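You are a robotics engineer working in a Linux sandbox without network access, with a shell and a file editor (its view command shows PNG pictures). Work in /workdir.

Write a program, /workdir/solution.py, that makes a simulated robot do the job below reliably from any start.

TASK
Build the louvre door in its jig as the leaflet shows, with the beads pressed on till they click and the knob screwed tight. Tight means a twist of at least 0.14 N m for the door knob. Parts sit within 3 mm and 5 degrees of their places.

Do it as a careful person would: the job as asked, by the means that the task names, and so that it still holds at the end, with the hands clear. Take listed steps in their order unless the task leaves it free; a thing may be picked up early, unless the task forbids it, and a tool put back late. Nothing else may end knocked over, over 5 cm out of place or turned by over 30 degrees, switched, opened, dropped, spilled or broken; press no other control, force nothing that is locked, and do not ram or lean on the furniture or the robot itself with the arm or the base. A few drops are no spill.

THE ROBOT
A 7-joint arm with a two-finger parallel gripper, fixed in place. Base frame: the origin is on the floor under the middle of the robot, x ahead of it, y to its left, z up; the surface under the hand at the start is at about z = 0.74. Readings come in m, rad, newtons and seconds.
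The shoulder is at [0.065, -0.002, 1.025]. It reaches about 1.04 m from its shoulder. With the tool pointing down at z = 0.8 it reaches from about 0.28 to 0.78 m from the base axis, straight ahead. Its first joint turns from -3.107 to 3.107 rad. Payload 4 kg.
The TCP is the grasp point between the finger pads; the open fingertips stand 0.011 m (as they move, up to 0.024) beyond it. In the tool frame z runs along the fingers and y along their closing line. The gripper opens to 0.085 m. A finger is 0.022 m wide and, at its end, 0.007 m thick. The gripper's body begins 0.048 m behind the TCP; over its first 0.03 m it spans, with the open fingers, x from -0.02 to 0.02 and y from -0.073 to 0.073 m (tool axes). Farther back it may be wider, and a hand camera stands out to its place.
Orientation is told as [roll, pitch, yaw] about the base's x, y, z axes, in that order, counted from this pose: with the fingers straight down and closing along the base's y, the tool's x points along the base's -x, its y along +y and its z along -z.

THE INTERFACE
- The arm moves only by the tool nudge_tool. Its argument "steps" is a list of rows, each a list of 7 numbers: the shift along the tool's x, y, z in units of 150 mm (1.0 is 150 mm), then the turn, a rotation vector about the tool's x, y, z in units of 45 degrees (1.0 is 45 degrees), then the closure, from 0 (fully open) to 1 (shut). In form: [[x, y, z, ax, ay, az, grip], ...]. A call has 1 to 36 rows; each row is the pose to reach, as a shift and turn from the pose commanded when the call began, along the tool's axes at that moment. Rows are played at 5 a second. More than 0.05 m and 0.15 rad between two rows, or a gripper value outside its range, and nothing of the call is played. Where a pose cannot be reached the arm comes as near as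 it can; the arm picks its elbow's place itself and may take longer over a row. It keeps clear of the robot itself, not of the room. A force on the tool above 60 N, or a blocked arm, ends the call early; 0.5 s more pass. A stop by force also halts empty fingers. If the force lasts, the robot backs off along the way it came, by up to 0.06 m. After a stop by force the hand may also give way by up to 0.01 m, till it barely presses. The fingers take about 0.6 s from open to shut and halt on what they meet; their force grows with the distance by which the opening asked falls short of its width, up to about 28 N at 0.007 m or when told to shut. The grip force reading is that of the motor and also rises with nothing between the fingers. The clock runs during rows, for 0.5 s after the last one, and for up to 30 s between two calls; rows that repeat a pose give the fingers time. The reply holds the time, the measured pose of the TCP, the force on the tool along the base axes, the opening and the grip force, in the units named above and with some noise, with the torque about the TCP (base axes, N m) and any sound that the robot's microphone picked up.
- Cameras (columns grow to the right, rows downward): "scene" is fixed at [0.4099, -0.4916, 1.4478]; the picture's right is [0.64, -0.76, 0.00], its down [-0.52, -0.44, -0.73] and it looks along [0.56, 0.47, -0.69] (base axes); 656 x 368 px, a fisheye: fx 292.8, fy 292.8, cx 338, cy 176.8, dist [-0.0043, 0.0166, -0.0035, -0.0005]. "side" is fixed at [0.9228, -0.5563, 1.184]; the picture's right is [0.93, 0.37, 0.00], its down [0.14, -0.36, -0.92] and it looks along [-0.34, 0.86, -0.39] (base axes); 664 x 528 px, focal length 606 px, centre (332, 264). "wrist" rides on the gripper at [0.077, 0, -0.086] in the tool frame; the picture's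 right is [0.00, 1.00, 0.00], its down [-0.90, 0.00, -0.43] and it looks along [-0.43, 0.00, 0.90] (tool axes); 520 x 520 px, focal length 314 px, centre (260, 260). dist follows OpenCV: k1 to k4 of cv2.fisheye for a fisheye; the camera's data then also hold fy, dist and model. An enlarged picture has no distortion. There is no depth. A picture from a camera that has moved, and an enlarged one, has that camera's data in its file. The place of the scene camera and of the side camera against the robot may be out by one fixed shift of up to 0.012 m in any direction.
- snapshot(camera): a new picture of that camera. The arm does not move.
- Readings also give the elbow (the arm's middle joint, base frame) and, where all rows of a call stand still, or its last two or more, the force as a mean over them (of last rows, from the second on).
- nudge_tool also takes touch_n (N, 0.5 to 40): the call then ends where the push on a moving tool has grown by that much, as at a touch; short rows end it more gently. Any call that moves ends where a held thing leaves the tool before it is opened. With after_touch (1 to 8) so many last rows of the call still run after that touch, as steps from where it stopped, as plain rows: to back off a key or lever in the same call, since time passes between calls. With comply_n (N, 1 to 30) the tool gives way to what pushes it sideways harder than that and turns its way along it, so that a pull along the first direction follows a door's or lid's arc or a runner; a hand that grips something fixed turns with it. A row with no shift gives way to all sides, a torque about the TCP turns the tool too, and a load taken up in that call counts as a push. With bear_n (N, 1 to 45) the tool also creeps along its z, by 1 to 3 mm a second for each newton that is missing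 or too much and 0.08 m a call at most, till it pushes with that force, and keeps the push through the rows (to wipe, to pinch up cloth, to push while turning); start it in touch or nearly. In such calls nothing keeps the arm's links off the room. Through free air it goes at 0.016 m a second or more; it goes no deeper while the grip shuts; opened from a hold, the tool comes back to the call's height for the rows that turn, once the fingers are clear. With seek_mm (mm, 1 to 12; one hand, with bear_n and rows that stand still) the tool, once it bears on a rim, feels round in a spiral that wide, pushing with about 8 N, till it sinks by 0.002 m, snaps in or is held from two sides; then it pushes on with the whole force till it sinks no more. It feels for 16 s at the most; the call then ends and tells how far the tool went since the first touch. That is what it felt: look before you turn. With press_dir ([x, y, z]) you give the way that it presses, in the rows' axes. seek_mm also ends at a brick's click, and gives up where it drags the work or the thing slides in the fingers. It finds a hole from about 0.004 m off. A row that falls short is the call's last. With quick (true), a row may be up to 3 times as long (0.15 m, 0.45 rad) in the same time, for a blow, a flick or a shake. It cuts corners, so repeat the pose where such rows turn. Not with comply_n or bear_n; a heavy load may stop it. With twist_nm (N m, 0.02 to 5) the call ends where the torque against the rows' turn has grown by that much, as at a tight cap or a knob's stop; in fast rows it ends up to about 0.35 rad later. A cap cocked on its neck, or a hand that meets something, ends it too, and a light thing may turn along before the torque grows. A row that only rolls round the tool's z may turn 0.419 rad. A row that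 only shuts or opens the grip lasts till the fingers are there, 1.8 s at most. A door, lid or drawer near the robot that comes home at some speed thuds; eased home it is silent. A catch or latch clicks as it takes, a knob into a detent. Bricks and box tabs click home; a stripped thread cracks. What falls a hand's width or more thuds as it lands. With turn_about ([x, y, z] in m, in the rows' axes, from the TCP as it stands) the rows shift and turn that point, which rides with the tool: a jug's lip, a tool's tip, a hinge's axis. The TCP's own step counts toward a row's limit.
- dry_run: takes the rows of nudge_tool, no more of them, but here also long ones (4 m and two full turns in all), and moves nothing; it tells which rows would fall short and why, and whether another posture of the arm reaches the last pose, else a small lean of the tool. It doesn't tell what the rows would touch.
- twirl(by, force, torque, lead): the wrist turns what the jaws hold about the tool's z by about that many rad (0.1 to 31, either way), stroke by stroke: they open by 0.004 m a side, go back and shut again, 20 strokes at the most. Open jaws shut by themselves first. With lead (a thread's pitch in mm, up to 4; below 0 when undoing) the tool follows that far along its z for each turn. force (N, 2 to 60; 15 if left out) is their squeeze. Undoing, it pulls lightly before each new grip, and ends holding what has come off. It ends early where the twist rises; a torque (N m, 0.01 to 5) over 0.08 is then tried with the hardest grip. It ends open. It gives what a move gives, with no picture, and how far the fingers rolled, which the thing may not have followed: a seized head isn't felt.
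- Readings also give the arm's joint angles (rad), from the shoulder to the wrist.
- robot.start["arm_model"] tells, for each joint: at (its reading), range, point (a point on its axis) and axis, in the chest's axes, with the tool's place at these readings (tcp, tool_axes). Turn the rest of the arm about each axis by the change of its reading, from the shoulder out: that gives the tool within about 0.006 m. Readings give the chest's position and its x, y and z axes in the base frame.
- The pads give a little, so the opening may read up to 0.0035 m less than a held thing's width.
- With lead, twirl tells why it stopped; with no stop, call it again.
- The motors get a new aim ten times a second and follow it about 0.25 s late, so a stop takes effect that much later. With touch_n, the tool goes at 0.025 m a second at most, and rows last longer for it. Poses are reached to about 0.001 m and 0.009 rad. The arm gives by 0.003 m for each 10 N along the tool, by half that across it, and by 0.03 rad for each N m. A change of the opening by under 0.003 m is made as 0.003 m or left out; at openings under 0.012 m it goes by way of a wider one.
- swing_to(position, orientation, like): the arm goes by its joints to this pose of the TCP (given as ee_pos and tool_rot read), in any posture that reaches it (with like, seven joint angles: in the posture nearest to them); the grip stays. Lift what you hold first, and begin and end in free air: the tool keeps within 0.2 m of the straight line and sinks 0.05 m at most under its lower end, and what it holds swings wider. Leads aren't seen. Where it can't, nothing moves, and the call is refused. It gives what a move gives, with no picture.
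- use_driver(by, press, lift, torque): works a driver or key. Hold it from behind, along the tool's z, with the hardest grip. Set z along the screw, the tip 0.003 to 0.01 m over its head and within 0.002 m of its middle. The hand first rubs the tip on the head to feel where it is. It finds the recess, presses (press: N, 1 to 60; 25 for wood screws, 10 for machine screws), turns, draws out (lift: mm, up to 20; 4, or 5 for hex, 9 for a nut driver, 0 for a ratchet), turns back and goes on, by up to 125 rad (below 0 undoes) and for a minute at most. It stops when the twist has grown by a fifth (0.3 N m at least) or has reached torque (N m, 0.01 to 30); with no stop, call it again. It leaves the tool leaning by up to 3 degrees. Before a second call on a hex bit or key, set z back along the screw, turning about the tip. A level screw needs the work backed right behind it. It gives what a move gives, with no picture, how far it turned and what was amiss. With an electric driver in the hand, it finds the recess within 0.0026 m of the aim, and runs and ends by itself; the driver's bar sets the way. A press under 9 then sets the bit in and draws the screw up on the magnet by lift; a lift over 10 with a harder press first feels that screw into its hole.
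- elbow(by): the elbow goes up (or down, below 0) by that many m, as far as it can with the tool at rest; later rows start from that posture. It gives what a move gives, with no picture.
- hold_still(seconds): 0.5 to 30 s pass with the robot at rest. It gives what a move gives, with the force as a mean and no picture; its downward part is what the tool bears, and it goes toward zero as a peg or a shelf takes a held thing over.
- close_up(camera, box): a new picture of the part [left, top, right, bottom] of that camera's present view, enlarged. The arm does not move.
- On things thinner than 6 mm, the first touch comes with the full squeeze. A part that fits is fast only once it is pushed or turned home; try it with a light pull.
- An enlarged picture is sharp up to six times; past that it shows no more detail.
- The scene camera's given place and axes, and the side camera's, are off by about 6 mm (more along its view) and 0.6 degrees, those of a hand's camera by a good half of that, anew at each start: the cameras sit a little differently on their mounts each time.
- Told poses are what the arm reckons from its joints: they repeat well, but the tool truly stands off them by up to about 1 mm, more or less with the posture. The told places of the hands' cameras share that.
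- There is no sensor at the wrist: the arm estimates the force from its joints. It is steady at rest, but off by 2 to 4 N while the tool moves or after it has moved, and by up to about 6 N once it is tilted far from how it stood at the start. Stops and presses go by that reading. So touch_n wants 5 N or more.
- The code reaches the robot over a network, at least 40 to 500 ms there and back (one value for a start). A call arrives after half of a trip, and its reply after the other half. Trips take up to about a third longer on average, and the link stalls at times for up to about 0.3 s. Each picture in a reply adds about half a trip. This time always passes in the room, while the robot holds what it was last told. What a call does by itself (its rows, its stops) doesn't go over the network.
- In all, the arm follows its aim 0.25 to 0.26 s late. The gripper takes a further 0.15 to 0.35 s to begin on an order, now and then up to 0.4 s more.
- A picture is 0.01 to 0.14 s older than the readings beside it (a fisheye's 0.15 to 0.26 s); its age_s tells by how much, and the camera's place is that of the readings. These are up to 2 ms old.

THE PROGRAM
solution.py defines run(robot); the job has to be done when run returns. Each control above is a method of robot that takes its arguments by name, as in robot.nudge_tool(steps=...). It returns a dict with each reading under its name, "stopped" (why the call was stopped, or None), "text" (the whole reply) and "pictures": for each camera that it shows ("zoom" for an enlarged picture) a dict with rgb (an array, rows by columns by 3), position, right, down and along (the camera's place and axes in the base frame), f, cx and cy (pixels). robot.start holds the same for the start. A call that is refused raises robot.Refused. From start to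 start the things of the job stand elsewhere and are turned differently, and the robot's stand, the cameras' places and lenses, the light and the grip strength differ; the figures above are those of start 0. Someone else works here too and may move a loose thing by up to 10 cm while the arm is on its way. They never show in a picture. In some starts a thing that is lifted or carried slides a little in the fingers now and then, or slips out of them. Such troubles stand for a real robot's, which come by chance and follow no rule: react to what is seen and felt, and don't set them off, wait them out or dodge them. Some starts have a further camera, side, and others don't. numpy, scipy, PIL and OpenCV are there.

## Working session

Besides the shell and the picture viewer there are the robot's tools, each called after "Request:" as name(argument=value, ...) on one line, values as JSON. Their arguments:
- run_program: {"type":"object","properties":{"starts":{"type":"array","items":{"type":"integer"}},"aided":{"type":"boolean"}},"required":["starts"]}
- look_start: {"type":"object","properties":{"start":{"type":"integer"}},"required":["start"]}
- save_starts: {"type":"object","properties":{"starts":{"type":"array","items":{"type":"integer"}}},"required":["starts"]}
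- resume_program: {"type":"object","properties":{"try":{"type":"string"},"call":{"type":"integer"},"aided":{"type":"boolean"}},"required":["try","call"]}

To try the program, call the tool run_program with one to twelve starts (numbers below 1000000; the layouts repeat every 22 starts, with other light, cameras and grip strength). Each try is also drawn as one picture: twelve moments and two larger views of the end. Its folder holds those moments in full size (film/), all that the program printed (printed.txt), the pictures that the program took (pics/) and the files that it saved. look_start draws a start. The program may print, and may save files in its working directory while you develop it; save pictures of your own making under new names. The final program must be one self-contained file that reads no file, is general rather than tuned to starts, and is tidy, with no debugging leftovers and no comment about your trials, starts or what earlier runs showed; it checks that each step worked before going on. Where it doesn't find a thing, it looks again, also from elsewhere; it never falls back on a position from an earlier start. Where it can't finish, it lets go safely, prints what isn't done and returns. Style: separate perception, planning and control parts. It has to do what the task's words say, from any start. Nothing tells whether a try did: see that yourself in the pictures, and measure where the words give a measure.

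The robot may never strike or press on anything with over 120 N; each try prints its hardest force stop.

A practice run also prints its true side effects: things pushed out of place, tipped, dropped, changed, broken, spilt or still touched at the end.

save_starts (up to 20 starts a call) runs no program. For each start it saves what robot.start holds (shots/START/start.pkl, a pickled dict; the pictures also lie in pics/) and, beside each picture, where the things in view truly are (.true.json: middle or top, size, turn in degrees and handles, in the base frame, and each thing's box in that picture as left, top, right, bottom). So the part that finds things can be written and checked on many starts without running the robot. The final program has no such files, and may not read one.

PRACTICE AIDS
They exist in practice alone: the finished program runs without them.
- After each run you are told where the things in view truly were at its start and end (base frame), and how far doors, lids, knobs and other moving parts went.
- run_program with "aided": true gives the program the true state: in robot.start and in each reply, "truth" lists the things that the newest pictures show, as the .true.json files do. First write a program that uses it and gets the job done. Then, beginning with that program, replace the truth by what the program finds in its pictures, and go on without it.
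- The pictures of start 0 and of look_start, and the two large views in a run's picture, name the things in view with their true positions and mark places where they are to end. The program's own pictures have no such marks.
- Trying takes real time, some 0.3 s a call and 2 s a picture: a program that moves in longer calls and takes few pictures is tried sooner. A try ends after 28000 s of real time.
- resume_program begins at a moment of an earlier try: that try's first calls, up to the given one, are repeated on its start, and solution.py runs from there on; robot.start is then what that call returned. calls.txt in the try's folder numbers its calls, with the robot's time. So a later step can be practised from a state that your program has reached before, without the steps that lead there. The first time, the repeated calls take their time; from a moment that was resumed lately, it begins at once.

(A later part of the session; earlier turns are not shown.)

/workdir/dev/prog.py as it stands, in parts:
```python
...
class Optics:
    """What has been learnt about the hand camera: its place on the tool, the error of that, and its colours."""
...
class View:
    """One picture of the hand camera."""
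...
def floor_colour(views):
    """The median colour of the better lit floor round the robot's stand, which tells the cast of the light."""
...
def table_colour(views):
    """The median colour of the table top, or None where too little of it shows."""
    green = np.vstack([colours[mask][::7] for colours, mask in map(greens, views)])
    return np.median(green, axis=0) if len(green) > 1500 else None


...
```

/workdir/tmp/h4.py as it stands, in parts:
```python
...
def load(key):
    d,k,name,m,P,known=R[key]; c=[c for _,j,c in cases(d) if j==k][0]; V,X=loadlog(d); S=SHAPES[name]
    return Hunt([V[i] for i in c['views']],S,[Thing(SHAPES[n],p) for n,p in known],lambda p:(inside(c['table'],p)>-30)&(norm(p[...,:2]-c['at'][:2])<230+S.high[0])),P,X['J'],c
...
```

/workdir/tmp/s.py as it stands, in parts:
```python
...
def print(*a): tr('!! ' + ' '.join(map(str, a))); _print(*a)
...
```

```bash
cd /workdir; cat dev/tails/log.py | head -60; grep -n '^==\|^!!' runs/046_start18/trace.txt | head -30; cat > tmp/d1.py <<'EOF'
import sys,pickle; sys.path.insert(0,'/workdir/dev')
from prog import *
L=pickle.load(open('/workdir/runs/046_start18/log.pkl','rb'))
print(type(L),len(L))
print(type(L[0]), L[0].keys() if hasattr(L[0],'keys') else L[0])
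EOF
python3 tmp/d1.py
```

```text
import pickle, time
np.set_printoptions(precision=2, suppress=True, linewidth=170)
LOG = []
_init = View.__init__
def _view_init(self, picture, gap, optics):
    _init(self, picture, gap, optics)
    self.index = len(LOG)
    LOG.append(dict({k: v for k, v in picture.items() if k != 'rgb'}, gap=gap / 1000, png=cv2.imencode('.png', self.rgb)[1]))
View.__init__ = _view_init
def six(T): return difference(np.eye(4), T)
def dump(extra=None): pickle.dump((LOG, extra), open('log.pkl', 'wb'))
1:== -1 finding the kit
6:!! cast [-0.07  0.09] extra [-0.05  0.06]
71:== 0 first stile
91:!! first stile: no knob stile is to be found
111:!! first stile: no knob stile is to be found
133:!! first stile: no knob stile is to be found
152:!! first stile: no knob stile is to be found
173:!! first stile: no knob stile is to be found
194:!! first stile: no knob stile is to be found
213:!! first stile: no knob stile is to be found
233:!! first stile: no knob stile is to be found
254:!! first stile: no knob stile is to be found
255:== 21 clearing off
259:!! Not done: first stile, second stile, left rail, right rail, peg 1, peg 2, peg 3, peg 4, slat 1, slat 2, slat 3, slat 4, slat 5, slat 6, slat 7, slat 8, slat 9, far bead, near bead, knob, tightening the knob
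<class 'tuple'> 2
<class 'list'> [{'position': array([0.5301, 0.0241, 1.2477]), 'right': array([ 5.110e-02, -9.987e-01, -6.000e-04]), 'down': array([-0.9618, -0.0493,  0.2695]), 'along': array([-0.2692, -0.0132, -0.963 ]), 'f': 314.1, 'cx': 260.0, 'cy': 260.0, 'age_s': 0.042, 'gap': 0.0851, 'png': array([137,  80,  78, ...,  66,  96, 130], shape=(336588,), dtype=uint8)}, {'position': array([0.4546, 0.2555, 1.2481]), 'right': array([ 0.5407, -0.8413,  0.0016]), 'down': array([-0.8119, -0.5213,  0.2627]), 'along': array([-0.2202, -0.1434, -0.9649]), 'f': 314.1, 'cx': 260.0, 'cy': 260.0, 'age_s': 0.036, 'gap': 0.0851, 'png': array([137,  80,  78, ...,  66,  96, 130], shape=(364814,), dtype=uint8)}, {'position': array([0.2727, 0.4191, 1.2477]), 'right': array([ 8.887e-01, -4.586e-01,  8.000e-04]), 'down': array([-0.4424, -0.857 ,  0.2645]), 'along': array([-0.1205, -0.2354, -0.9644]), 'f': 314.1, 'cx': 260.0, 'cy': 260.0, 'age_s': 0.039, 'gap': 0.0851, 'png': array([137,  80,  78, ...,  66,  96, 130], shape=(363856,), dtype=uint8)}, {'position': array([0.0348, 0.4688, 1.248 ]), 'right': array([0.9987, 0.0519, 0.0038]), 'down': array([ 0.0491, -0.9641,  0.2609]), 'along': array([ 0.0171, -0.2603, -0.9653]), 'f': 314.1, 'cx': 260.0, 'cy': 260.0, 'age_s': 0.036, 'gap': 0.0851, 'png': array([137,  80,  78, ...,  66,  96, 130], shape=(352306,), dtype=uint8)}, {'position': array([-0.1969,  0.3945,  1.2478]), 'right': array([0.8398, 0.5428, 0.002 ]), 'down': array([ 0.5223, -0.8091,  0.2693]), 'along': array([ 0.1478, -0.2251, -0.9631]), 'f': 314.1, 'cx': 260.0, 'cy': 260.0, 'age_s': 0.032, 'gap': 0.0851, 'png': array([137,  80,  78, ...,  66,  96, 130], shape=(322429,), dtype=uint8)}, {'position': array([ 0.4801, -0.2122,  1.2477]), 'right': array([-0.4504, -0.8929,  0.0015]), 'down':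 array([-0.8609,  0.4347,  0.2644]), 'along': array([-0.2366,  0.1179, -0.9644]), 'f': 314.1, 'cx': 260.0, 'cy': 260.0, 'age_s': 0.045, 'gap': 0.0851, 'png': array([137,  80,  78, ...,  66,  96, 130], shape=(315603,), dtype=uint8)}, {'position': array([0.6767, 0.0335, 1.2437]), 'right': array([ 0.0554, -0.9985,  0.0031]), 'down': array([-0.9897, -0.0554, -0.1314]), 'along': array([ 0.1314,  0.0042, -0.9913]), 'f': 314.1, 'cx': 260.0, 'cy': 260.0, 'age_s': 0.029, 'gap': 0.0851, 'png': array([137,  80,  78, ...,  66,  96, 130], shape=(366944,), dtype=uint8)}, {'position': array([0.5773, 0.3364, 1.2436]), 'right': array([ 0.5443, -0.8389, -0.0039]), 'down': array([-0.8316, -0.539 , -0.1338]), 'along': array([ 0.1102,  0.0761, -0.991 ]), 'f': 314.1, 'cx': 260.0, 'cy': 260.0, 'age_s': 0.026, 'gap': 0.0851, 'png': array([137,  80,  78, ...,  66,  96, 130], shape=(353713,), dtype=uint8)}, {'position': array([0.34  , 0.5492, 1.2437]), 'right': array([ 0.8889, -0.4581, -0.0041]), 'down': array([-0.4544, -0.8806, -0.1346]), 'along': array([ 0.058 ,  0.1215, -0.9909]), 'f': 314.1, 'cx': 260.0, 'cy': 260.0, 'age_s': 0.034, 'gap': 0.0851, 'png': array([137,  80,  78, ...,  66,  96, 130], shape=(337382,), dtype=uint8)}, {'position': array([0.0272, 0.617 , 1.2433]), 'right': array([ 0.9987,  0.0514, -0.0026]), 'down': array([ 0.0506, -0.9905, -0.1279]), 'along': array([-0.0091,  0.1276, -0.9917]), 'f': 314.1, 'cx': 260.0, 'cy': 260.0, 'age_s': 0.048, 'gap': 0.0851, 'png': array([137,  80,  78, ...,  66,  96, 130], shape=(331856,), dtype=uint8)}, {'position': array([0.5117, 0.3297, 1.0848]), 'right': array([ 0.6938, -0.7172,  0.0651]), 'down': array([-0.7202, -0.6905,  0.068 ]), 'along': array([-0.0038, -0.094 , -0.9956]), 'f': 314.1, 'cx': 260.0, 'cy': 260.0, 'age_s': 0.048, 'gap': 0.0851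, 'png': array([137,  80,  78, ...,  66,  96, 130], shape=(342699,), dtype=uint8)}, {'position': array([0.4639, 0.5139, 0.9193]), 'right': array([0.7104, 0.7038, 0.0019]), 'down': array([ 0.6355, -0.6427,  0.4279]), 'along': array([ 0.3024, -0.3027, -0.9039]), 'f': 314.1, 'cx': 260.0, 'cy': 260.0, 'age_s': 0.035, 'gap': 0.0851, 'png': array([137,  80,  78, ...,  66,  96, 130], shape=(323068,), dtype=uint8)}, {'position': array([0.4445, 0.3923, 1.0723]), 'right': array([0.7111, 0.7032, 0.0011]), 'down': array([ 0.6349, -0.6428,  0.4286]), 'along': array([ 0.302 , -0.3041, -0.9035]), 'f': 314.1, 'cx': 260.0, 'cy': 260.0, 'age_s': 0.042, 'gap': 0.0851, 'png': array([137,  80,  78, ...,  66,  96, 130], shape=(361109,), dtype=uint8)}, {'position': array([0.5631, 0.3509, 1.1589]), 'right': array([ 0.7042, -0.71  , -0.0012]), 'down': array([-0.6419, -0.6374,  0.4263]), 'along': array([-0.3034, -0.2994, -0.9046]), 'f': 314.1, 'cx': 260.0, 'cy': 260.0, 'age_s': 0.028, 'gap': 0.0851, 'png': array([137,  80,  78, ...,  66,  96, 130], shape=(347563,), dtype=uint8)}, {'position': array([0.582 , 0.1472, 0.9097]), 'right': array([ 7.045e-01, -7.097e-01,  7.000e-04]), 'down': array([-0.6413, -0.6361,  0.4289]), 'along': array([-0.3041, -0.3026, -0.9034]), 'f': 314.1, 'cx': 260.0, 'cy': 260.0, 'age_s': 0.043, 'gap': 0.0851, 'png': array([137,  80,  78, ...,  66,  96, 130], shape=(302751,), dtype=uint8)}, {'position': array([0.6039, 0.2316, 1.0721]), 'right': array([-7.097e-01, -7.045e-01,  4.000e-04]), 'down': array([-0.6367,  0.6418,  0.4274]), 'along': array([-0.3013,  0.3031, -0.9041]), 'f': 314.1, 'cx': 260.0, 'cy': 260.0, 'age_s': 0.039, 'gap': 0.0851, 'png': array([137,  80,  78, ...,  66,  96, 130], shape=(368230,), dtype=uint8)}, {'position': array([0.3308, 0.7203, 0.9275]), 'right':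 array([ 0.9359, -0.3523,  0.0019]), 'down': array([-0.3184, -0.8437,  0.4322]), 'along': array([-0.1506, -0.4051, -0.9018]), 'f': 314.1, 'cx': 260.0, 'cy': 260.0, 'age_s': 0.039, 'gap': 0.0851, 'png': array([137,  80,  78, ...,  66,  96, 130], shape=(338291,), dtype=uint8)}, {'position': array([0.1225, 0.4667, 1.2472]), 'right': array([ 0.9907, -0.1358,  0.0019]), 'down': array([-0.1314, -0.9545,  0.2678]), 'along': array([-0.0346, -0.2655, -0.9634]), 'f': 314.1, 'cx': 260.0, 'cy': 260.0, 'age_s': 0.027, 'gap': 0.0851, 'png': array([137,  80,  78, ...,  66,  96, 130], shape=(361231,), dtype=uint8)}, {'position': array([-0.1196,  0.4358,  1.248 ]), 'right': array([0.9249, 0.3804, 0.0025]), 'down': array([ 0.3662, -0.8922,  0.2645]), 'along': array([ 0.1028, -0.2437, -0.9644]), 'f': 314.1, 'cx': 260.0, 'cy': 260.0, 'age_s': 0.027, 'gap': 0.0851, 'png': array([137,  80,  78, ...,  66,  96, 130], shape=(331722,), dtype=uint8)}, {'position': array([0.3478, 0.3728, 1.2474]), 'right': array([ 7.898e-01, -6.133e-01, -3.000e-04]), 'down': array([-0.5903, -0.7604,  0.2709]), 'along': array([-0.1663, -0.2139, -0.9626]), 'f': 314.1, 'cx': 260.0, 'cy': 260.0, 'age_s': 0.038, 'gap': 0.0851, 'png': array([137,  80,  78, ...,  66,  96, 130], shape=(361014,), dtype=uint8)}, {'position': array([0.4946, 0.1781, 1.248 ]), 'right': array([ 0.3751, -0.927 , -0.0045]), 'down': array([-0.8934, -0.3628,  0.2649]), 'along': array([-0.2471, -0.0954, -0.9643]), 'f': 314.1, 'cx': 260.0, 'cy': 260.0, 'age_s': 0.036, 'gap': 0.0851, 'png': array([137,  80,  78, ...,  66,  96, 130], shape=(357225,), dtype=uint8)}, {'position': array([ 0.5266, -0.0631,  1.2474]), 'right': array([-1.389e-01, -9.903e-01, -8.000e-04]), 'down': array([-0.9532,  0.1335,  0.2715]), 'along': array([-0.2687,  0.0385, -0.9625]),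 'f': 314.1, 'cx': 260.0, 'cy': 260.0, 'age_s': 0.033, 'gap': 0.0851, 'png': array([137,  80,  78, ...,  66,  96, 130], shape=(331833,), dtype=uint8)}, {'position': array([ 0.4328, -0.2874,  1.2475]), 'right': array([-0.6113, -0.7914, -0.0021]), 'down': array([-0.763 ,  0.5887,  0.2672]), 'along': array([-0.2102,  0.1649, -0.9636]), 'f': 314.1, 'cx': 260.0, 'cy': 260.0, 'age_s': 0.019, 'gap': 0.0851, 'png': array([137,  80,  78, ...,  66,  96, 130], shape=(291861,), dtype=uint8)}, {'position': array([ 0.6719, -0.0828,  1.2431]), 'right': array([-0.1353, -0.9908, -0.0038]), 'down': array([-0.9819,  0.1346, -0.1327]), 'along': array([ 0.132 , -0.0141, -0.9912]), 'f': 314.1, 'cx': 260.0, 'cy': 260.0, 'age_s': 0.028, 'gap': 0.0851, 'png': array([137,  80,  78, ...,  66,  96, 130], shape=(349450,), dtype=uint8)}, {'position': array([0.6312, 0.2351, 1.2431]), 'right': array([ 3.783e-01, -9.256e-01, -6.000e-04]), 'down': array([-0.9177, -0.3751, -0.1309]), 'along': array([ 0.121 ,  0.0501, -0.9914]), 'f': 314.1, 'cx': 260.0, 'cy': 260.0, 'age_s': 0.043, 'gap': 0.0851, 'png': array([137,  80,  78, ...,  66,  96, 130], shape=(375472,), dtype=uint8)}, {'position': array([0.4366, 0.4889, 1.2434]), 'right': array([ 0.7913, -0.6114,  0.0037]), 'down': array([-0.6056, -0.7847, -0.1319]), 'along': array([ 0.0836,  0.1022, -0.9912]), 'f': 314.1, 'cx': 260.0, 'cy': 260.0, 'age_s': 0.051, 'gap': 0.0851, 'png': array([137,  80,  78, ...,  66,  96, 130], shape=(335160,), dtype=uint8)}, {'position': array([0.1418, 0.6119, 1.2439]), 'right': array([ 0.9902, -0.1394,  0.0017]), 'down': array([-0.1381, -0.9819, -0.1303]), 'along': array([ 0.0198,  0.1287, -0.9915]), 'f': 314.1, 'cx': 260.0, 'cy': 260.0, 'age_s': 0.05, 'gap': 0.0851, 'png': array([137,  80,  78, ...,  66,  96, 130], shape=(329359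,), dtype=uint8)}, {'position': array([0.0113, 0.4679, 1.2477]), 'right': array([ 0.9946,  0.1037, -0.0028]), 'down': array([ 0.1007, -0.9585,  0.2668]), 'along': array([ 0.025 , -0.2656, -0.9637]), 'f': 314.1, 'cx': 260.0, 'cy': 260.0, 'age_s': 0.029, 'gap': 0.0851, 'png': array([137,  80,  78, ...,  66,  96, 130], shape=(350903,), dtype=uint8)}, {'position': array([0.2514, 0.4298, 1.248 ]), 'right': array([ 0.9131, -0.4078,  0.0024]), 'down': array([-0.3937, -0.8802,  0.265 ]), 'along': array([-0.1059, -0.243 , -0.9642]), 'f': 314.1, 'cx': 260.0, 'cy': 260.0, 'age_s': 0.032, 'gap': 0.0851, 'png': array([137,  80,  78, ...,  66,  96, 130], shape=(350600,), dtype=uint8)}, {'position': array([0.4407, 0.2765, 1.2475]), 'right': array([ 5.861e-01, -8.102e-01, -6.000e-04]), 'down': array([-0.7814, -0.5656,  0.2636]), 'along': array([-0.214 , -0.154 , -0.9646]), 'f': 314.1, 'cx': 260.0, 'cy': 260.0, 'age_s': 0.022, 'gap': 0.0851, 'png': array([137,  80,  78, ...,  66,  96, 130], shape=(369795,), dtype=uint8)}, {'position': array([0.5281, 0.049 , 1.2479]), 'right': array([ 0.1058, -0.9944, -0.0019]), 'down': array([-0.9587, -0.1026,  0.2656]), 'along': array([-0.2643, -0.0263, -0.9641]), 'f': 314.1, 'cx': 260.0, 'cy': 260.0, 'age_s': 0.046, 'gap': 0.0851, 'png': array([137,  80,  78, ...,  66,  96, 130], shape=(342647,), dtype=uint8)}, {'position': array([ 0.4902, -0.192 ,  1.2471]), 'right': array([-0.4082, -0.9128, -0.004 ]), 'down': array([-0.8795,  0.3921,  0.2697]), 'along': array([-0.2446,  0.1137, -0.9629]), 'f': 314.1, 'cx': 260.0, 'cy': 260.0, 'age_s': 0.036, 'gap': 0.0851, 'png': array([137,  80,  78, ...,  66,  96, 130], shape=(310135,), dtype=uint8)}, {'position': array([0.6745, 0.0643, 1.244 ]), 'right': array([ 1.022e-01, -9.948e-01, -1.000e-04]), 'down': array([-0.9861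, -0.1013, -0.1313]), 'along': array([ 0.1306,  0.0135, -0.9913]), 'f': 314.1, 'cx': 260.0, 'cy': 260.0, 'age_s': 0.046, 'gap': 0.0851, 'png': array([137,  80,  78, ...,  66,  96, 130], shape=(362579,), dtype=uint8)}, {'position': array([0.5598, 0.362 , 1.2437]), 'right': array([ 0.5868, -0.8097, -0.0036]), 'down': array([-0.803 , -0.5814, -0.1312]), 'along': array([ 0.1041,  0.0798, -0.9914]), 'f': 314.1, 'cx': 260.0, 'cy': 260.0, 'age_s': 0.045, 'gap': 0.0851, 'png': array([137,  80,  78, ...,  66,  96, 130], shape=(342247,), dtype=uint8)}, {'position': array([0.3109, 0.5638, 1.244 ]), 'right': array([ 0.9118, -0.4108,  0.0029]), 'down': array([-0.4069, -0.9042, -0.13  ]), 'along': array([ 0.0561,  0.1174, -0.9916]), 'f': 314.1, 'cx': 260.0, 'cy': 260.0, 'age_s': 0.04, 'gap': 0.0851, 'png': array([137,  80,  78, ...,  66,  96, 130], shape=(329654,), dtype=uint8)}, {'position': array([-0.0051,  0.6137,  1.244 ]), 'right': array([0.9948, 0.102 , 0.0025]), 'down': array([ 0.1014, -0.986 , -0.1322]), 'along': array([-0.011 ,  0.1318, -0.9912]), 'f': 314.1, 'cx': 260.0, 'cy': 260.0, 'age_s': 0.028, 'gap': 0.0851, 'png': array([137,  80,  78, ...,  66,  96, 130], shape=(324986,), dtype=uint8)}, {'position': array([0.2211, 0.4417, 1.2482]), 'right': array([ 0.9394, -0.3428, -0.0019]), 'down': array([-0.33  , -0.9057,  0.2658]), 'along': array([-0.0928, -0.249 , -0.9641]), 'f': 314.1, 'cx': 260.0, 'cy': 260.0, 'age_s': 0.038, 'gap': 0.0851, 'png': array([137,  80,  78, ...,  66,  96, 130], shape=(352874,), dtype=uint8)}, {'position': array([-0.0209,  0.4631,  1.2483]), 'right': array([ 0.9848,  0.1736, -0.0049]), 'down': array([ 0.1687, -0.9497,  0.2639]), 'along': array([ 0.0413, -0.2607, -0.9646]), 'f': 314.1, 'cx': 260.0, 'cy': 260.0, 'age_s': 0.038, 'gap': 0.0851, 'png': array([137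,  80,  78, ...,  66,  96, 130], shape=(347286,), dtype=uint8)}, {'position': array([0.4202, 0.3018, 1.2484]), 'right': array([ 0.6425, -0.7663, -0.0019]), 'down': array([-0.738 , -0.6195,  0.2676]), 'along': array([-0.2062, -0.1705, -0.9636]), 'f': 314.1, 'cx': 260.0, 'cy': 260.0, 'age_s': 0.042, 'gap': 0.0851, 'png': array([137,  80,  78, ...,  66,  96, 130], shape=(365855,), dtype=uint8)}, {'position': array([0.523 , 0.0814, 1.2487]), 'right': array([ 1.707e-01, -9.854e-01,  4.000e-04]), 'down': array([-0.95  , -0.1645,  0.2654]), 'along': array([-0.2614, -0.0457, -0.9641]), 'f': 314.1, 'cx': 260.0, 'cy': 260.0, 'age_s': 0.019, 'gap': 0.0851, 'png': array([137,  80,  78, ...,  66,  96, 130], shape=(340182,), dtype=uint8)}, {'position': array([ 0.5025, -0.1616,  1.2482]), 'right': array([-0.3422, -0.9396, -0.0017]), 'down': array([-0.9047,  0.329 ,  0.2704]), 'along': array([-0.2536,  0.094 , -0.9627]), 'f': 314.1, 'cx': 260.0, 'cy': 260.0, 'age_s': 0.022, 'gap': 0.0851, 'png': array([137,  80,  78, ...,  66,  96, 130], shape=(299246,), dtype=uint8)}, {'position': array([0.6683, 0.1073, 1.24< truncated 8618 characters >tion': array([0.5239, 0.0813, 1.2482]), 'right': array([ 0.1687, -0.9857,  0.0017]), 'down': array([-0.9484, -0.1619,  0.2724]), 'along': array([-0.2682, -0.0475, -0.9622]), 'f': 314.1, 'cx': 260.0, 'cy': 260.0, 'age_s': 0.034, 'gap': 0.0851, 'png': array([137,  80,  78, ...,  66,  96, 130], shape=(341279,), dtype=uint8)}, {'position': array([ 0.5011, -0.1614,  1.2486]), 'right': array([-0.3471, -0.9378, -0.0022]), 'down': array([-0.9048,  0.3342,  0.264 ]), 'along': array([-0.2468,  0.0936, -0.9645]), 'f': 314.1, 'cx': 260.0, 'cy': 260.0, 'age_s': 0.021, 'gap': 0.0851, 'png': array([137,  80,  78, ...,  66,  96, 130], shape=(307343,), dtype=uint8)}, {'position':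 array([0.668 , 0.1072, 1.244 ]), 'right': array([ 1.707e-01, -9.854e-01, -1.000e-04]), 'down': array([-0.977 , -0.1693, -0.1293]), 'along': array([ 0.1274,  0.0222, -0.9916]), 'f': 314.1, 'cx': 260.0, 'cy': 260.0, 'age_s': 0.026, 'gap': 0.0851, 'png': array([137,  80,  78, ...,  66,  96, 130], shape=(378055,), dtype=uint8)}, {'position': array([0.5319, 0.3964, 1.244 ]), 'right': array([ 0.6433, -0.7656, -0.0016]), 'down': array([-0.7591, -0.6375, -0.132 ]), 'along': array([ 0.1001,  0.0862, -0.9913]), 'f': 314.1, 'cx': 260.0, 'cy': 260.0, 'age_s': 0.021, 'gap': 0.0851, 'png': array([137,  80,  78, ...,  66,  96, 130], shape=(339956,), dtype=uint8)}, {'position': array([0.2711, 0.5804, 1.2434]), 'right': array([ 0.9404, -0.34  , -0.0031]), 'down': array([-0.3377, -0.9328, -0.1265]), 'along': array([ 0.0402,  0.1201, -0.9919]), 'f': 314.1, 'cx': 260.0, 'cy': 260.0, 'age_s': 0.036, 'gap': 0.0851, 'png': array([137,  80,  78, ...,  66,  96, 130], shape=(340717,), dtype=uint8)}, {'position': array([-0.0471,  0.6076,  1.2442]), 'right': array([ 0.9854,  0.1702, -0.0027]), 'down': array([ 0.1684, -0.977 , -0.1312]), 'along': array([-0.0249,  0.1289, -0.9914]), 'f': 314.1, 'cx': 260.0, 'cy': 260.0, 'age_s': 0.031, 'gap': 0.0851, 'png': array([137,  80,  78, ...,  66,  96, 130], shape=(315851,), dtype=uint8)}, {'position': array([0.1171, 0.4667, 1.2484]), 'right': array([ 0.9925, -0.1229, -0.    ]), 'down': array([-0.1185, -0.9571,  0.2646]), 'along': array([-0.0325, -0.2625, -0.9644]), 'f': 314.1, 'cx': 260.0, 'cy': 260.0, 'age_s': 0.02, 'gap': 0.0851, 'png': array([137,  80,  78, ...,  66,  96, 130], shape=(360493,), dtype=uint8)}, {'position': array([-0.1241,  0.4336,  1.2477]), 'right': array([ 0.9207,  0.3904, -0.0021]), 'down': array([ 0.3767, -0.8868,  0.268 ]), 'along':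 array([ 0.1028, -0.2476, -0.9634]), 'f': 314.1, 'cx': 260.0, 'cy': 260.0, 'age_s': 0.033, 'gap': 0.0851, 'png': array([137,  80,  78, ...,  66,  96, 130], shape=(329099,), dtype=uint8)}, {'position': array([0.3429, 0.375 , 1.2485]), 'right': array([ 0.7958, -0.6055,  0.0016]), 'down': array([-0.5844, -0.7673,  0.264 ]), 'along': array([-0.1586, -0.2109, -0.9645]), 'f': 314.1, 'cx': 260.0, 'cy': 260.0, 'age_s': 0.034, 'gap': 0.0851, 'png': array([137,  80,  78, ...,  66,  96, 130], shape=(360013,), dtype=uint8)}, {'position': array([0.4928, 0.1832, 1.2486]), 'right': array([ 0.3932, -0.9195, -0.0046]), 'down': array([-0.8855, -0.3801,  0.2671]), 'along': array([-0.2473, -0.101 , -0.9637]), 'f': 314.1, 'cx': 260.0, 'cy': 260.0, 'age_s': 0.031, 'gap': 0.0851, 'png': array([137,  80,  78, ...,  66,  96, 130], shape=(360755,), dtype=uint8)}, {'position': array([ 0.5265, -0.0581,  1.2484]), 'right': array([-0.1207, -0.9927, -0.0029]), 'down': array([-0.9563,  0.1154,  0.2686]), 'along': array([-0.2663,  0.0351, -0.9632]), 'f': 314.1, 'cx': 260.0, 'cy': 260.0, 'age_s': 0.041, 'gap': 0.0851, 'png': array([137,  80,  78, ...,  66,  96, 130], shape=(320672,), dtype=uint8)}, {'position': array([ 0.4346, -0.2835,  1.2485]), 'right': array([-0.6045, -0.7966, -0.0041]), 'down': array([-0.7685,  0.5817,  0.2666]), 'along': array([-0.21  ,  0.1643, -0.9638]), 'f': 314.1, 'cx': 260.0, 'cy': 260.0, 'age_s': 0.041, 'gap': 0.0851, 'png': array([137,  80,  78, ...,  66,  96, 130], shape=(294279,), dtype=uint8)}, {'position': array([ 0.6727, -0.076 ,  1.2438]), 'right': array([-0.1263, -0.992 , -0.0013]), 'down': array([-0.9837,  0.1253, -0.1289]), 'along': array([ 0.128 , -0.015 , -0.9917]), 'f': 314.1, 'cx': 260.0, 'cy': 260.0, 'age_s': 0.043, 'gap': 0.0851, 'png': array([137,  80,  78, ...,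  66,  96, 130], shape=(347348,), dtype=uint8)}, {'position': array([0.6283, 0.2411, 1.2435]), 'right': array([ 0.3872, -0.9221,  0.0025]), 'down': array([-0.9138, -0.3841, -0.1317]), 'along': array([ 0.1224,  0.0488, -0.9913]), 'f': 314.1, 'cx': 260.0, 'cy': 260.0, 'age_s': 0.051, 'gap': 0.0851, 'png': array([137,  80,  78, ...,  66,  96, 130], shape=(363026,), dtype=uint8)}, {'position': array([0.4318, 0.4926, 1.2436]), 'right': array([ 7.980e-01, -6.027e-01,  6.000e-04]), 'down': array([-0.5971, -0.7906, -0.1366]), 'along': array([ 0.0828,  0.1086, -0.9907]), 'f': 314.1, 'cx': 260.0, 'cy': 260.0, 'age_s': 0.033, 'gap': 0.0851, 'png': array([137,  80,  78, ...,  66,  96, 130], shape=(353162,), dtype=uint8)}, {'position': array([0.1351, 0.6135, 1.2434]), 'right': array([ 0.9919, -0.127 ,  0.0036]), 'down': array([-0.1254, -0.9839, -0.1275]), 'along': array([ 0.0197,  0.126 , -0.9918]), 'f': 314.1, 'cx': 260.0, 'cy': 260.0, 'age_s': 0.051, 'gap': 0.0851, 'png': array([137,  80,  78, ...,  66,  96, 130], shape=(329278,), dtype=uint8)}, {'position': array([0.0119, 0.4675, 1.2482]), 'right': array([ 0.9947,  0.1028, -0.0032]), 'down': array([ 0.1   , -0.9592,  0.2646]), 'along': array([ 0.0242, -0.2635, -0.9644]), 'f': 314.1, 'cx': 260.0, 'cy': 260.0, 'age_s': 0.04, 'gap': 0.0851, 'png': array([137,  80,  78, ...,  66,  96, 130], shape=(347474,), dtype=uint8)}, {'position': array([0.2512, 0.4296, 1.248 ]), 'right': array([ 9.116e-01, -4.110e-01,  5.000e-04]), 'down': array([-0.3965, -0.8791,  0.2644]), 'along': array([-0.1082, -0.2412, -0.9644]), 'f': 314.1, 'cx': 260.0, 'cy': 260.0, 'age_s': 0.04, 'gap': 0.0851, 'png': array([137,  80,  78, ...,  66,  96, 130], shape=(357809,), dtype=uint8)}, {'position': array([0.4409, 0.2764, 1.2483]), 'right': array([ 5.863e-01, -8.101e-01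, -8.000e-04]), 'down': array([-0.7815, -0.5657,  0.2632]), 'along': array([-0.2137, -0.1537, -0.9648]), 'f': 314.1, 'cx': 260.0, 'cy': 260.0, 'age_s': 0.044, 'gap': 0.0851, 'png': array([137,  80,  78, ...,  66,  96, 130], shape=(369520,), dtype=uint8)}, {'position': array([0.5285, 0.049 , 1.2482]), 'right': array([ 0.1069, -0.9943, -0.0036]), 'down': array([-0.958 , -0.104 ,  0.2672]), 'along': array([-0.2661, -0.0251, -0.9636]), 'f': 314.1, 'cx': 260.0, 'cy': 260.0, 'age_s': 0.041, 'gap': 0.0851, 'png': array([137,  80,  78, ...,  66,  96, 130], shape=(312744,), dtype=uint8)}, {'position': array([ 0.4908, -0.191 ,  1.2484]), 'right': array([-0.4057, -0.914 ,  0.0026]), 'down': array([-0.8796,  0.3912,  0.2708]), 'along': array([-0.2485,  0.1075, -0.9626]), 'f': 314.1, 'cx': 260.0, 'cy': 260.0, 'age_s': 0.048, 'gap': 0.0851, 'png': array([137,  80,  78, ...,  66,  96, 130], shape=(314672,), dtype=uint8)}, {'position': array([0.6742, 0.065 , 1.244 ]), 'right': array([ 0.099 , -0.9951,  0.0027]), 'down': array([-0.9863, -0.0986, -0.1324]), 'along': array([ 0.132 ,  0.0105, -0.9912]), 'f': 314.1, 'cx': 260.0, 'cy': 260.0, 'age_s': 0.043, 'gap': 0.0851, 'png': array([137,  80,  78, ...,  66,  96, 130], shape=(375018,), dtype=uint8)}, {'position': array([0.5594, 0.3621, 1.2438]), 'right': array([ 0.5872, -0.8095, -0.0018]), 'down': array([-0.8024, -0.5818, -0.1328]), 'along': array([ 0.1065,  0.0794, -0.9912]), 'f': 314.1, 'cx': 260.0, 'cy': 260.0, 'age_s': 0.041, 'gap': 0.0851, 'png': array([137,  80,  78, ...,  66,  96, 130], shape=(347200,), dtype=uint8)}, {'position': array([0.3115, 0.5636, 1.2442]), 'right': array([ 0.9123, -0.4094, -0.0013]), 'down': array([-0.4058, -0.904 , -0.1351]), 'along': array([ 0.0542,  0.1239, -0.9908]), 'f': 314.1, 'cx': 260.0, 'cy': 260.0,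 'age_s': 0.023, 'gap': 0.0851, 'png': array([137,  80,  78, ...,  66,  96, 130], shape=(363874,), dtype=uint8)}, {'position': array([-0.0042,  0.6139,  1.2447]), 'right': array([9.949e-01, 1.006e-01, 6.000e-04]), 'down': array([ 0.0998, -0.986 , -0.1335]), 'along': array([-0.0129,  0.133 , -0.9911]), 'f': 314.1, 'cx': 260.0, 'cy': 260.0, 'age_s': 0.025, 'gap': 0.0851, 'png': array([137,  80,  78, ...,  66,  96, 130], shape=(311691,), dtype=uint8)}, {'position': array([0.2213, 0.4421, 1.248 ]), 'right': array([ 0.9395, -0.3427, -0.0022]), 'down': array([-0.3297, -0.9053,  0.2677]), 'along': array([-0.0937, -0.2507, -0.9635]), 'f': 314.1, 'cx': 260.0, 'cy': 260.0, 'age_s': 0.02, 'gap': 0.0851, 'png': array([137,  80,  78, ...,  66,  96, 130], shape=(360333,), dtype=uint8)}, {'position': array([-0.0214,  0.4634,  1.248 ]), 'right': array([9.851e-01, 1.720e-01, 9.000e-04]), 'down': array([ 0.1655, -0.9491,  0.268 ]), 'along': array([ 0.0469, -0.2639, -0.9634]), 'f': 314.1, 'cx': 260.0, 'cy': 260.0, 'age_s': 0.023, 'gap': 0.0851, 'png': array([137,  80,  78, ...,  66,  96, 130], shape=(346954,), dtype=uint8)}, {'position': array([0.4206, 0.3026, 1.2482]), 'right': array([ 6.419e-01, -7.668e-01, -2.000e-04]), 'down': array([-0.7388, -0.6185,  0.2678]), 'along': array([-0.2055, -0.1718, -0.9635]), 'f': 314.1, 'cx': 260.0, 'cy': 260.0, 'age_s': 0.041, 'gap': 0.0851, 'png': array([137,  80,  78, ...,  66,  96, 130], shape=(366330,), dtype=uint8)}, {'position': array([0.5235, 0.0825, 1.2487]), 'right': array([ 0.1717, -0.9851,  0.0021]), 'down': array([-0.949 , -0.1649,  0.2687]), 'along': array([-0.2643, -0.0482, -0.9632]), 'f': 314.1, 'cx': 260.0, 'cy': 260.0, 'age_s': 0.045, 'gap': 0.0851, 'png': array([137,  80,  78, ...,  66,  96, 130], shape=(351231,), dtype=uint8)}, {'position':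 array([ 0.5018, -0.1608,  1.248 ]), 'right': array([-0.3396, -0.9406, -0.0051]), 'down': array([-0.9077,  0.3263,  0.2642]), 'along': array([-0.2468,  0.0943, -0.9644]), 'f': 314.1, 'cx': 260.0, 'cy': 260.0, 'age_s': 0.022, 'gap': 0.0851, 'png': array([137,  80,  78, ...,  66,  96, 130], shape=(314102,), dtype=uint8)}, {'position': array([0.667 , 0.106 , 1.2442]), 'right': array([ 0.1717, -0.9851, -0.0073]), 'down': array([-0.9764, -0.1693, -0.1346]), 'along': array([ 0.1314,  0.0303, -0.9908]), 'f': 314.1, 'cx': 260.0, 'cy': 260.0, 'age_s': 0.029, 'gap': 0.0851, 'png': array([137,  80,  78, ...,  66,  96, 130], shape=(380180,), dtype=uint8)}, {'position': array([0.532 , 0.3963, 1.2442]), 'right': array([ 0.6397, -0.7687,  0.0014]), 'down': array([-0.7616, -0.634 , -0.1342]), 'along': array([ 0.104 ,  0.0849, -0.991 ]), 'f': 314.1, 'cx': 260.0, 'cy': 260.0, 'age_s': 0.041, 'gap': 0.0851, 'png': array([137,  80,  78, ...,  66,  96, 130], shape=(349328,), dtype=uint8)}, {'position': array([0.2707, 0.5792, 1.2443]), 'right': array([ 0.9393, -0.3433,  0.001 ]), 'down': array([-0.34  , -0.9308, -0.1339]), 'along': array([ 0.0468,  0.1254, -0.991 ]), 'f': 314.1, 'cx': 260.0, 'cy': 260.0, 'age_s': 0.042, 'gap': 0.0851, 'png': array([137,  80,  78, ...,  66,  96, 130], shape=(335088,), dtype=uint8)}, {'position': array([-0.0478,  0.6083,  1.2434]), 'right': array([0.9855, 0.17  , 0.0029]), 'down': array([ 0.169 , -0.9771, -0.1298]), 'along': array([-0.0192,  0.1285, -0.9915]), 'f': 314.1, 'cx': 260.0, 'cy': 260.0, 'age_s': 0.041, 'gap': 0.0851, 'png': array([137,  80,  78, ...,  66,  96, 130], shape=(310922,), dtype=uint8)}, {'position': array([0.1173, 0.4669, 1.2479]), 'right': array([ 0.9922, -0.1246,  0.002 ]), 'down': array([-0.1206, -0.9568,  0.2646]), 'along': array([-0.031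 , -0.2628, -0.9643]), 'f': 314.1, 'cx': 260.0, 'cy': 260.0, 'age_s': 0.032, 'gap': 0.0851, 'png': array([137,  80,  78, ...,  66,  96, 130], shape=(359043,), dtype=uint8)}, {'position': array([-0.123 ,  0.4327,  1.2476]), 'right': array([ 0.9225,  0.386 , -0.0014]), 'down': array([ 0.3726, -0.8895,  0.2643]), 'along': array([ 0.1008, -0.2444, -0.9644]), 'f': 314.1, 'cx': 260.0, 'cy': 260.0, 'age_s': 0.045, 'gap': 0.0851, 'png': array([137,  80,  78, ...,  66,  96, 130], shape=(332165,), dtype=uint8)}, {'position': array([0.3426, 0.3763, 1.2481]), 'right': array([ 7.997e-01, -6.004e-01,  7.000e-04]), 'down': array([-0.5795, -0.7716,  0.2623]), 'along': array([-0.157 , -0.2102, -0.965 ]), 'f': 314.1, 'cx': 260.0, 'cy': 260.0, 'age_s': 0.023, 'gap': 0.0851, 'png': array([137,  80,  78, ...,  66,  96, 130], shape=(360800,), dtype=uint8)}, {'position': array([0.4939, 0.1842, 1.2474]), 'right': array([ 0.3901, -0.9207, -0.0012]), 'down': array([-0.8868, -0.376 ,  0.2687]), 'along': array([-0.2479, -0.1038, -0.9632]), 'f': 314.1, 'cx': 260.0, 'cy': 260.0, 'age_s': 0.04, 'gap': 0.0851, 'png': array([137,  80,  78, ...,  66,  96, 130], shape=(371100,), dtype=uint8)}, {'position': array([ 0.5269, -0.0571,  1.2475]), 'right': array([-0.1261, -0.992 , -0.0028]), 'down': array([-0.9561,  0.1208,  0.2668]), 'along': array([-0.2644,  0.0363, -0.9638]), 'f': 314.1, 'cx': 260.0, 'cy': 260.0, 'age_s': 0.027, 'gap': 0.0851, 'png': array([137,  80,  78, ...,  66,  96, 130], shape=(328164,), dtype=uint8)}, {'position': array([ 0.4363, -0.2838,  1.2475]), 'right': array([-0.6013, -0.799 , -0.0055]), 'down': array([-0.7707,  0.578 ,  0.2682]), 'along': array([-0.2112,  0.1655, -0.9633]), 'f': 314.1, 'cx': 260.0, 'cy': 260.0, 'age_s': 0.02, 'gap': 0.0851, 'png': array([137,  80,  78, ...,  66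,  96, 130], shape=(299727,), dtype=uint8)}, {'position': array([ 0.6735, -0.0754,  1.2436]), 'right': array([-0.1246, -0.9923, -0.001 ]), 'down': array([-0.9837,  0.1236, -0.1302]), 'along': array([ 0.1293, -0.0153, -0.9915]), 'f': 314.1, 'cx': 260.0, 'cy': 260.0, 'age_s': 0.032, 'gap': 0.0851, 'png': array([137,  80,  78, ...,  66,  96, 130], shape=(361395,), dtype=uint8)}, {'position': array([0.6286, 0.2418, 1.2434]), 'right': array([ 3.890e-01, -9.212e-01,  8.000e-04]), 'down': array([-0.9137, -0.386 , -0.1272]), 'along': array([ 0.1175,  0.0487, -0.9919]), 'f': 314.1, 'cx': 260.0, 'cy': 260.0, 'age_s': 0.031, 'gap': 0.0851, 'png': array([137,  80,  78, ...,  66,  96, 130], shape=(364155,), dtype=uint8)}, {'position': array([0.4309, 0.4934, 1.2439]), 'right': array([ 0.7997, -0.6005,  0.0024]), 'down': array([-0.595 , -0.793 , -0.1306]), 'along': array([ 0.0804,  0.103 , -0.9914]), 'f': 314.1, 'cx': 260.0, 'cy': 260.0, 'age_s': 0.029, 'gap': 0.0851, 'png': array([137,  80,  78, ...,  66,  96, 130], shape=(356375,), dtype=uint8)}, {'position': array([0.1347, 0.6119, 1.2437]), 'right': array([ 0.9924, -0.1231, -0.0012]), 'down': array([-0.1221, -0.9829, -0.1377]), 'along': array([ 0.0157,  0.1367, -0.9905]), 'f': 314.1, 'cx': 260.0, 'cy': 260.0, 'age_s': 0.031, 'gap': 0.0851, 'png': array([137,  80,  78, ...,  66,  96, 130], shape=(329737,), dtype=uint8)}, {'position': array([0.5653, 0.3352, 1.047 ]), 'right': array([ 0.5536, -0.8328, -0.0043]), 'down': array([-0.751 , -0.5014,  0.4297]), 'along': array([-0.3599, -0.2346, -0.903 ]), 'f': 314.1, 'cx': 260.0, 'cy': 260.0, 'age_s': 0.039, 'gap': 0.0423, 'png': array([137,  80,  78, ...,  66,  96, 130], shape=(344348,), dtype=uint8)}]
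```

```bash
cd /workdir; cat dev/src/54_builder.py
```

```text
# ======================================================================================
# The job: the leaflet's steps
# ======================================================================================

ATTEMPTS = 9


def both_ways(pose, cost=0):
    return [(cost, pose), (cost, pose @ turn(z=180))]


def all_round(pose):
    """The goals for a round part, which has to stand before it is taken there."""
    return lambda stance: [(0, pose @ turn(z=yaw)) for yaw in ALL_ROUND if stance.upright]


def peg_hole(rail, peg):
    """The pose of a peg, moved into the nearer hole of the rail."""
    holes = apply(rail.pose, grid((-STILE_Y, STILE_Y), [0], [0]))
    return frame(holes[norm(holes - peg[:3, 3]).argmin()], peg[:3, :3])


def slot_of(slat, slots):
    """The key of the slot that the slat has both its ends in, or None."""
    for key, slot in slots.items():
        ends = apply(inv(slot) @ slat.pose, grid((-73.5, 73.5), [0], [15]))
        if slat.aligned_with(slot, 40, 15) and (abs(ends[:, 1]) < 3).all() and (ends[:, 2] < 11).all():
            return key
    return None


class Builder:
    """Builds the door step by step."""

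    def __init__(self, robot):
        self.arm, self.world = Arm(robot), World()
        self.lookout = Lookout(self.arm, self.world)
        self.handler = Handler(self.arm, self.world, self.lookout)
        self.jig = None
        self.goal = None                # where the part in the hand is to go

    def steps(self):
        """The job as (name, method, arguments)."""
        return [('finding the kit', self.begin), ('first stile', self.stile), ('second stile', self.stile),
                ('left rail', self.rail, -1), ('right rail', self.rail, 1),
                *[(f'peg {k + 1}', self.peg, *corner) for k, corner in enumerate(itertools.product((-1, 1), (-1, 1)))],
                *[(f'slat {k + 1}', self.slat) for k in range(len(SLOT_X))],
                ('far bead', self.bead, PLAIN_STILE), ('near bead', self.bead, KNOB_STILE),
                ('knob', self.knob), ('tightening the knob', self.tighten)]

    def build(self):
        steps = self.steps()
        while steps and self.attempt(*steps[0]):
            steps.pop(0)
        self.attempt('clearing off', self.clear_off)
        print('Not done: ' + ', '.join(name for name, *_ in steps) if steps else 'The door is built.')

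    def attempt(self, name, step, *arguments):
        """Tries a step until it has worked. A part that will not go in is put back and taken anew."""
        for count in range(ATTEMPTS):
            try:
                if self.arm.held and (self.goal is None or count % 3 == 0 or not self.handler.gap_fits()):
                    self.handler.put_back()
                step(*arguments)
                return True
            except (Setback, ValueError, cv2.error) as setback:         # the latter two where a picture shows too little
                print(f'{name}: {setback}')
                if isinstance(setback, Dropped):
                    self.handler.lose(setback.position)
        return False

    def begin(self):
        self.arm.unwind()
        self.jig = self.lookout.find_the_kit()

    def clear_off(self):
        if self.arm.held:
            self.arm.touch(shift(z=-150) @ self.arm.aim)
            self.handler.let_go()
        self.arm.set_gap(FULL_GAP / 2)
        if self.jig is not None:
            self.lookout.look_at(self.jig[:3, 3], 300)

    # ---- what the steps share --------------------------------------------------------

    def choose(self, *shapes):
        """The part to go on with: the one in the hand, or else a loose one, after a look at it. Strays come first."""
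        if self.arm.held:
            return self.handler.taken
        if not self.world.loose(*shapes):
            self.lookout.take_stock(self.lookout.survey())
        if not self.world.loose(*shapes):
            raise Setback(f'no {shapes[0].name} is to be found')
        thing = min(self.world.loose(*shapes), key=lambda thing: (
            thing.tries - 4.5 * thing.astray, norm(thing.position - (SHOULDER + self.jig[:3, 3]) / 2)))
        thing.tries += 1
        if thing.astray or thing.shape in PATTERNS:
            self.lookout.locate(thing)
        return thing

    def fetch(self, thing, goals):
        """Takes the part, unless it is in the hand; returns the pose among goals(stance) that it goes to."""
        if not self.arm.held:
            self.goal = None
            self.goal = self.handler.fetch(thing, goals)
        return self.goal.copy()

    def lower(self, *part_poses, **options):
        """Moves the held part slowly through these poses; True where it has met something."""
        return self.arm.touch(*map(self.handler.tool_for, part_poses), **options)

    def end_first(self, entry, half, dip):
        """Lets a bar into a gap that it only just fits: one end goes in and up to its wall, then the other."""
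        tilt = turn(y=np.degrees(dip / half))
        return self.lower(entry @ shift(-1.5, 0, 7) @ tilt, entry @ shift(-1.5) @ tilt,
                          entry @ shift(1.3) @ tilt, entry @ shift(1.3, 0, -dip), force=14, step=1.5)

    def height_over(self, goal):
        return difference(goal, self.handler.part_pose)[2]

    def settle(self, goal, within, at_worst=0.0):
        """Sees to it that the held part is down to within so much of its goal, feeling round for it if need be."""
        for options in ({}, {'seek_mm': 4}):
            if self.height_over(goal) > within:
                self.arm.bear(12, **options)
        if self.height_over(goal) > max(within, at_worst):
            self.back_out(goal)

    def back_out(self, goal):
        self.arm.withdraw(shift(*30 * goal[:3, 2]) @ self.arm.aim)
        raise Setback(f'the {self.arm.held.shape.name} does not go in')

    def confirm(self, thing, goal, height=2.0):
        """Checks by a picture that a part which has been let go lies at its goal."""
        fit = Fit([self.arm.look()], thing.shape, goal, (1, 1, 0.3, 0.1, 0.1, 0.3), reach=2.5)
        seen = fit.support() > 0.6 and (thing.shape not in STILES or fit.support(NOTCH) > 0.35)
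        if not seen or (abs(difference(goal, fit.pose)) > (2.5, 1.7, height, 2, 1, 1)).any():
            raise Setback(f'the {thing.shape.name} does not lie as it should')

    def accept(self, place, thing, pose):
        self.world.fitted[place], thing.pose, thing.astray = thing, pose, False

    def sight(self, views, thing):
        """Corrects the pose of a stile or rail in the door by these pictures."""
        screens = [*self.world.all(PEG, BEAD), Thing(self.arm.held.shape, self.handler.part_pose)]
        fit = Fit(views, thing.shape, thing.pose, (1, 1, 0.02, 0.003, 0.003, 0.3), reach=2.5, screens=screens)
        if fit.support() > 0.5 and steps_between(thing.pose, fit.pose, 2.4, 1.5) < 1:
            thing.pose = fit.pose

    # ---- the steps -------------------------------------------------------------------

    def stile(self):
        thing = self.choose(*STILES)
        goal = self.fetch(thing, lambda _: [(0, self.jig @ shift(y=-STILE_Y * slot_side(thing.shape)))])
        self.handler.hover(goal @ shift(z=22))
        outward = -1.5 * slot_side(thing.shape)
        self.lower(goal @ shift(z=16), goal @ shift(z=5), goal @ shift(0, outward, 4.5), goal @ shift(0, outward, -7), force=12)
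        self.settle(goal, 0.9, at_worst=1.5)
        self.confirm(self.handler.let_go(), goal, height=1.5)
        self.accept(thing.shape.name, thing, goal)

    def rail(self, side):
        goal = self.fetch(self.choose(RAIL), lambda _: both_ways(self.jig @ shift(side * RAIL_X) @ turn(z=90)))
        self.handler.hover(goal @ shift(z=38))
        outward = shift(*self.jig[:3, 0] * side * 1.2)
        self.end_first(outward @ goal @ shift(z=15), 66, 3.2)
        self.lower(outward @ goal @ shift(z=9), goal @ shift(z=5), goal @ shift(z=-8), force=14)
        self.settle(goal, 1.8)
        thing = self.handler.let_go()
        self.confirm(thing, goal)
        self.accept(('rail', side), thing, goal)

    def peg(self, x, y):
        thing, rail = self.choose(PEG), self.world.fitted['rail', x]
        corner = self.jig @ shift(x * RAIL_X, y * STILE_Y, 3)
        if self.arm.held or not (thing.aligned_with(corner, 30, 10) and norm((thing.middle - corner[:3, 3])[:2]) < 3):
            self.insert_peg(thing, rail, corner)
        goal = peg_hole(rail, corner)
        if not any(-4 < self.handler.press(apply(goal, (0, 0, 42)), force, 35) < 2 for force in (25, 45)):
            raise Setback('the peg does not go home')
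        self.accept(('peg', x, y), thing, goal)

    def insert_peg(self, thing, rail, corner):
        goal = self.fetch(thing, all_round(corner))
        self.sight(self.handler.hover(goal @ shift(z=41), apply(goal, [(0, 0, 27), (0, 0, 52)])), rail)
        goal = peg_hole(rail, goal)
        self.lower(goal @ shift(z=38), goal @ shift(z=3), force=12, step=2)
        self.settle(goal, 25)
        self.handler.let_go(rise=max(self.height_over(goal), 3) + 20)

    def slat(self):
        thing = self.choose(SLAT)
        free = {k: self.jig @ slot for k, slot in enumerate(SLOTS) if ('slat', k) not in self.world.fitted}
        if self.arm.held or slot_of(thing, free) is None:
            self.insert_slat(thing, free)
        index = slot_of(thing, free)
        goal = free[index] @ shift(z=-SLOT_DEPTH)
        if self.push_slat(goal) > 2.5:
            raise Setback('the slat does not go home')
        self.confirm(thing, goal)
        self.accept(('slat', index), thing, goal)

    def insert_slat(self, thing, free):
        """Starts a slat in a pair of slots as deep as the hand can go, and lets it slide in."""
        def goals(stance):
            """The hand needs room on the slat's lower side to hold it by its faces, on its upper side by its edges."""
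            slot, ways = (min(free), ((19.5, 0), (8, 0))) if stance.upright else (max(free), ((12, 0), (8, 0), (7, 8)))
            return [goal for rank, (depth, flatter) in enumerate(ways)
                    for goal in both_ways(free[slot] @ turn(x=flatter) @ shift(z=-depth), 3 * rank)]

        goal = self.fetch(thing, goals)
        depth = (30 - (inv(self.jig) @ goal)[2, 3]) / goal[2, 2]
        mouth = goal @ shift(z=depth)
        local, upright = inv(self.jig) @ mouth, self.handler.grip.stance.upright
        self.handler.stand_on(self.jig @ shift(RAIL_X if upright else local[0, 3] - 2.5, 0, 30) @ turn(z=heading(local[:3, 0])))
        self.handler.hover(mouth @ shift(-16 * np.sign(inv(self.arm.held.pose)[0, 0]), 0, 22), freedom=GAUGED)
        self.end_first(mouth @ shift(z=0.5), 73.5, 5)
        self.lower(goal, force=10)
        if self.height_over(mouth) > -5.5:
            self.back_out(mouth)
        self.handler.let_go(6 if upright else 4)
        thing.pose = goal

    def push_slat(self, goal):
        """Pushes a slat down its slots with the shut fingers; returns by how much it still stands out."""
        arm, top = self.arm, goal @ shift(z=30)
        side = 90 * np.sign(arm.aim[:3, 0] @ self.jig[:3, 1])
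        axes = frame(axes=self.jig[:3, :3]) @ turn(y=20) @ turn(z=side) @ DOWNWARD
        far, near, home = (shift(*apply(top, (0, 0, back)) + (0, 0, 1)) @ axes @ shift(z=-fingertip(0)) for back in (45, 28, 0.5))
        arm.set_gap(0)
        arm.travel(self.world, far)
        arm.touch(near, home, force=10, step=5)
        short = (arm.pose[:3, 3] - home[:3, 3]) @ top[:3, 2]
        arm.withdraw(far)
        return short

    def bead(self, shape):
        stile, side = self.world.fitted[shape.name], slot_side(shape)
        seat = inv(stile.pose) @ self.fetch(self.choose(BEAD), lambda _: both_ways(stile.pose @ shift(0, side * PIN_Y, 30)))
        self.sight(self.handler.hover(stile.pose @ shift(0, -24 * side, 32) @ seat), stile)
        goal, self.arm.heard = stile.pose @ seat, ''
        self.arm.line(self.handler.tool_for(goal @ shift(z=30)))
        self.lower(goal @ shift(z=12), goal @ shift(z=-8), force=10, step=1.5)
        self.settle(goal, 4)
        thing = self.handler.let_go()
        if 'snap' not in self.arm.heard:
            self.confirm(thing, goal)
        for x, force in ((0, 30), (0, 45), (-PIN_X, 45), (PIN_X, 45)):
            if 'snap' not in self.arm.heard:
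                self.handler.press(apply(goal, (x, 0, 8)), force)
        if 'snap' not in self.arm.heard:
            raise Setback('the bead has not clicked')
        self.accept(('bead', side), thing, goal)

    def knob(self):
        stud = self.world.fitted[KNOB_STILE.name].pose @ shift(0, STUD_Y, 30)
        goal = self.fetch(self.choose(KNOB), all_round(stud @ shift(z=6))) @ shift(z=-6)
        self.handler.hover(goal @ shift(z=35), apply(goal, [(0, 0, 0), (0, 0, 60)]), freedom=UNTILTED)
        self.lower(goal @ shift(z=20), goal @ shift(z=-5), force=7, step=2)
        self.settle(goal, 8.5)
        self.accept('knob', self.handler.hand_over(), goal)

    def tighten(self):
        knob = self.world.fitted['knob']
        tight = any('torque asked' in self.screw(knob, 31) for _ in range(5))
        height = self.handler.press(apply(knob.pose, (0, 0, 32)), 0)
        if tight and height > 1.5:          # it has jammed on its way down
            self.screw(knob, -2 * np.pi * np.clip(7 - height, 1, 2))
        if not (tight and -4 < height < 1.5):
            raise Setback('the knob is not screwed down')

    def screw(self, knob, angle):
        """Turns the knob on its stud, with the fingertips just clear of the bead; returns why the turning has ended."""
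        arm, tool = self.arm, self.handler.upright_at(apply(knob.pose, (0, 0, 14)), KNOB_WIDTH)
        arm.set_gap(KNOB_WIDTH + 16)
        ending = 'blocked' if arm.touch(tool, force=10, step=5) else str(arm.twirl(angle)['stopped'])
        arm.set_gap(KNOB_WIDTH + 16)
        arm.withdraw(shift(z=45) @ arm.aim)
        return ending


def run(robot):
    Builder(robot).build()
```

```bash
cd /workdir; cat > tmp/d1.py <<'EOF'
import sys,pickle; sys.path.insert(0,'/workdir/dev')
from prog import *
np.set_printoptions(precision=2,suppress=True,linewidth=160)
L,_=pickle.load(open('/workdir/runs/046_start18/log.pkl','rb'))
o=Optics()
def V(i):
    p=dict(L[i]); p['rgb']=cv2.imdecode(p['png'],1); return View(p,p['gap']*1000,o)
vs=[V(i) for i in range(10)]
o.floor_colour=floor_colour(vs[:6]); o.table_colour=table_colour(vs); print(o.floor_colour,o.table_colour)
if __name__=='__main__':
    rows=[]
    for i in (6,7,8):
        v=vs[i]; m=v.materials
        rows.append(np.vstack([v.rgb[...,::-1],np.uint8(255*np.dstack([m['paper'],m['wood'],m['wood']]))]))
    cv2.imwrite('tmp/a.png',np.hstack(rows))
EOF
python3 tmp/d1.py
```

```text
[-0.04  0.    5.56] [-0.25 -0.08  5.37]
```

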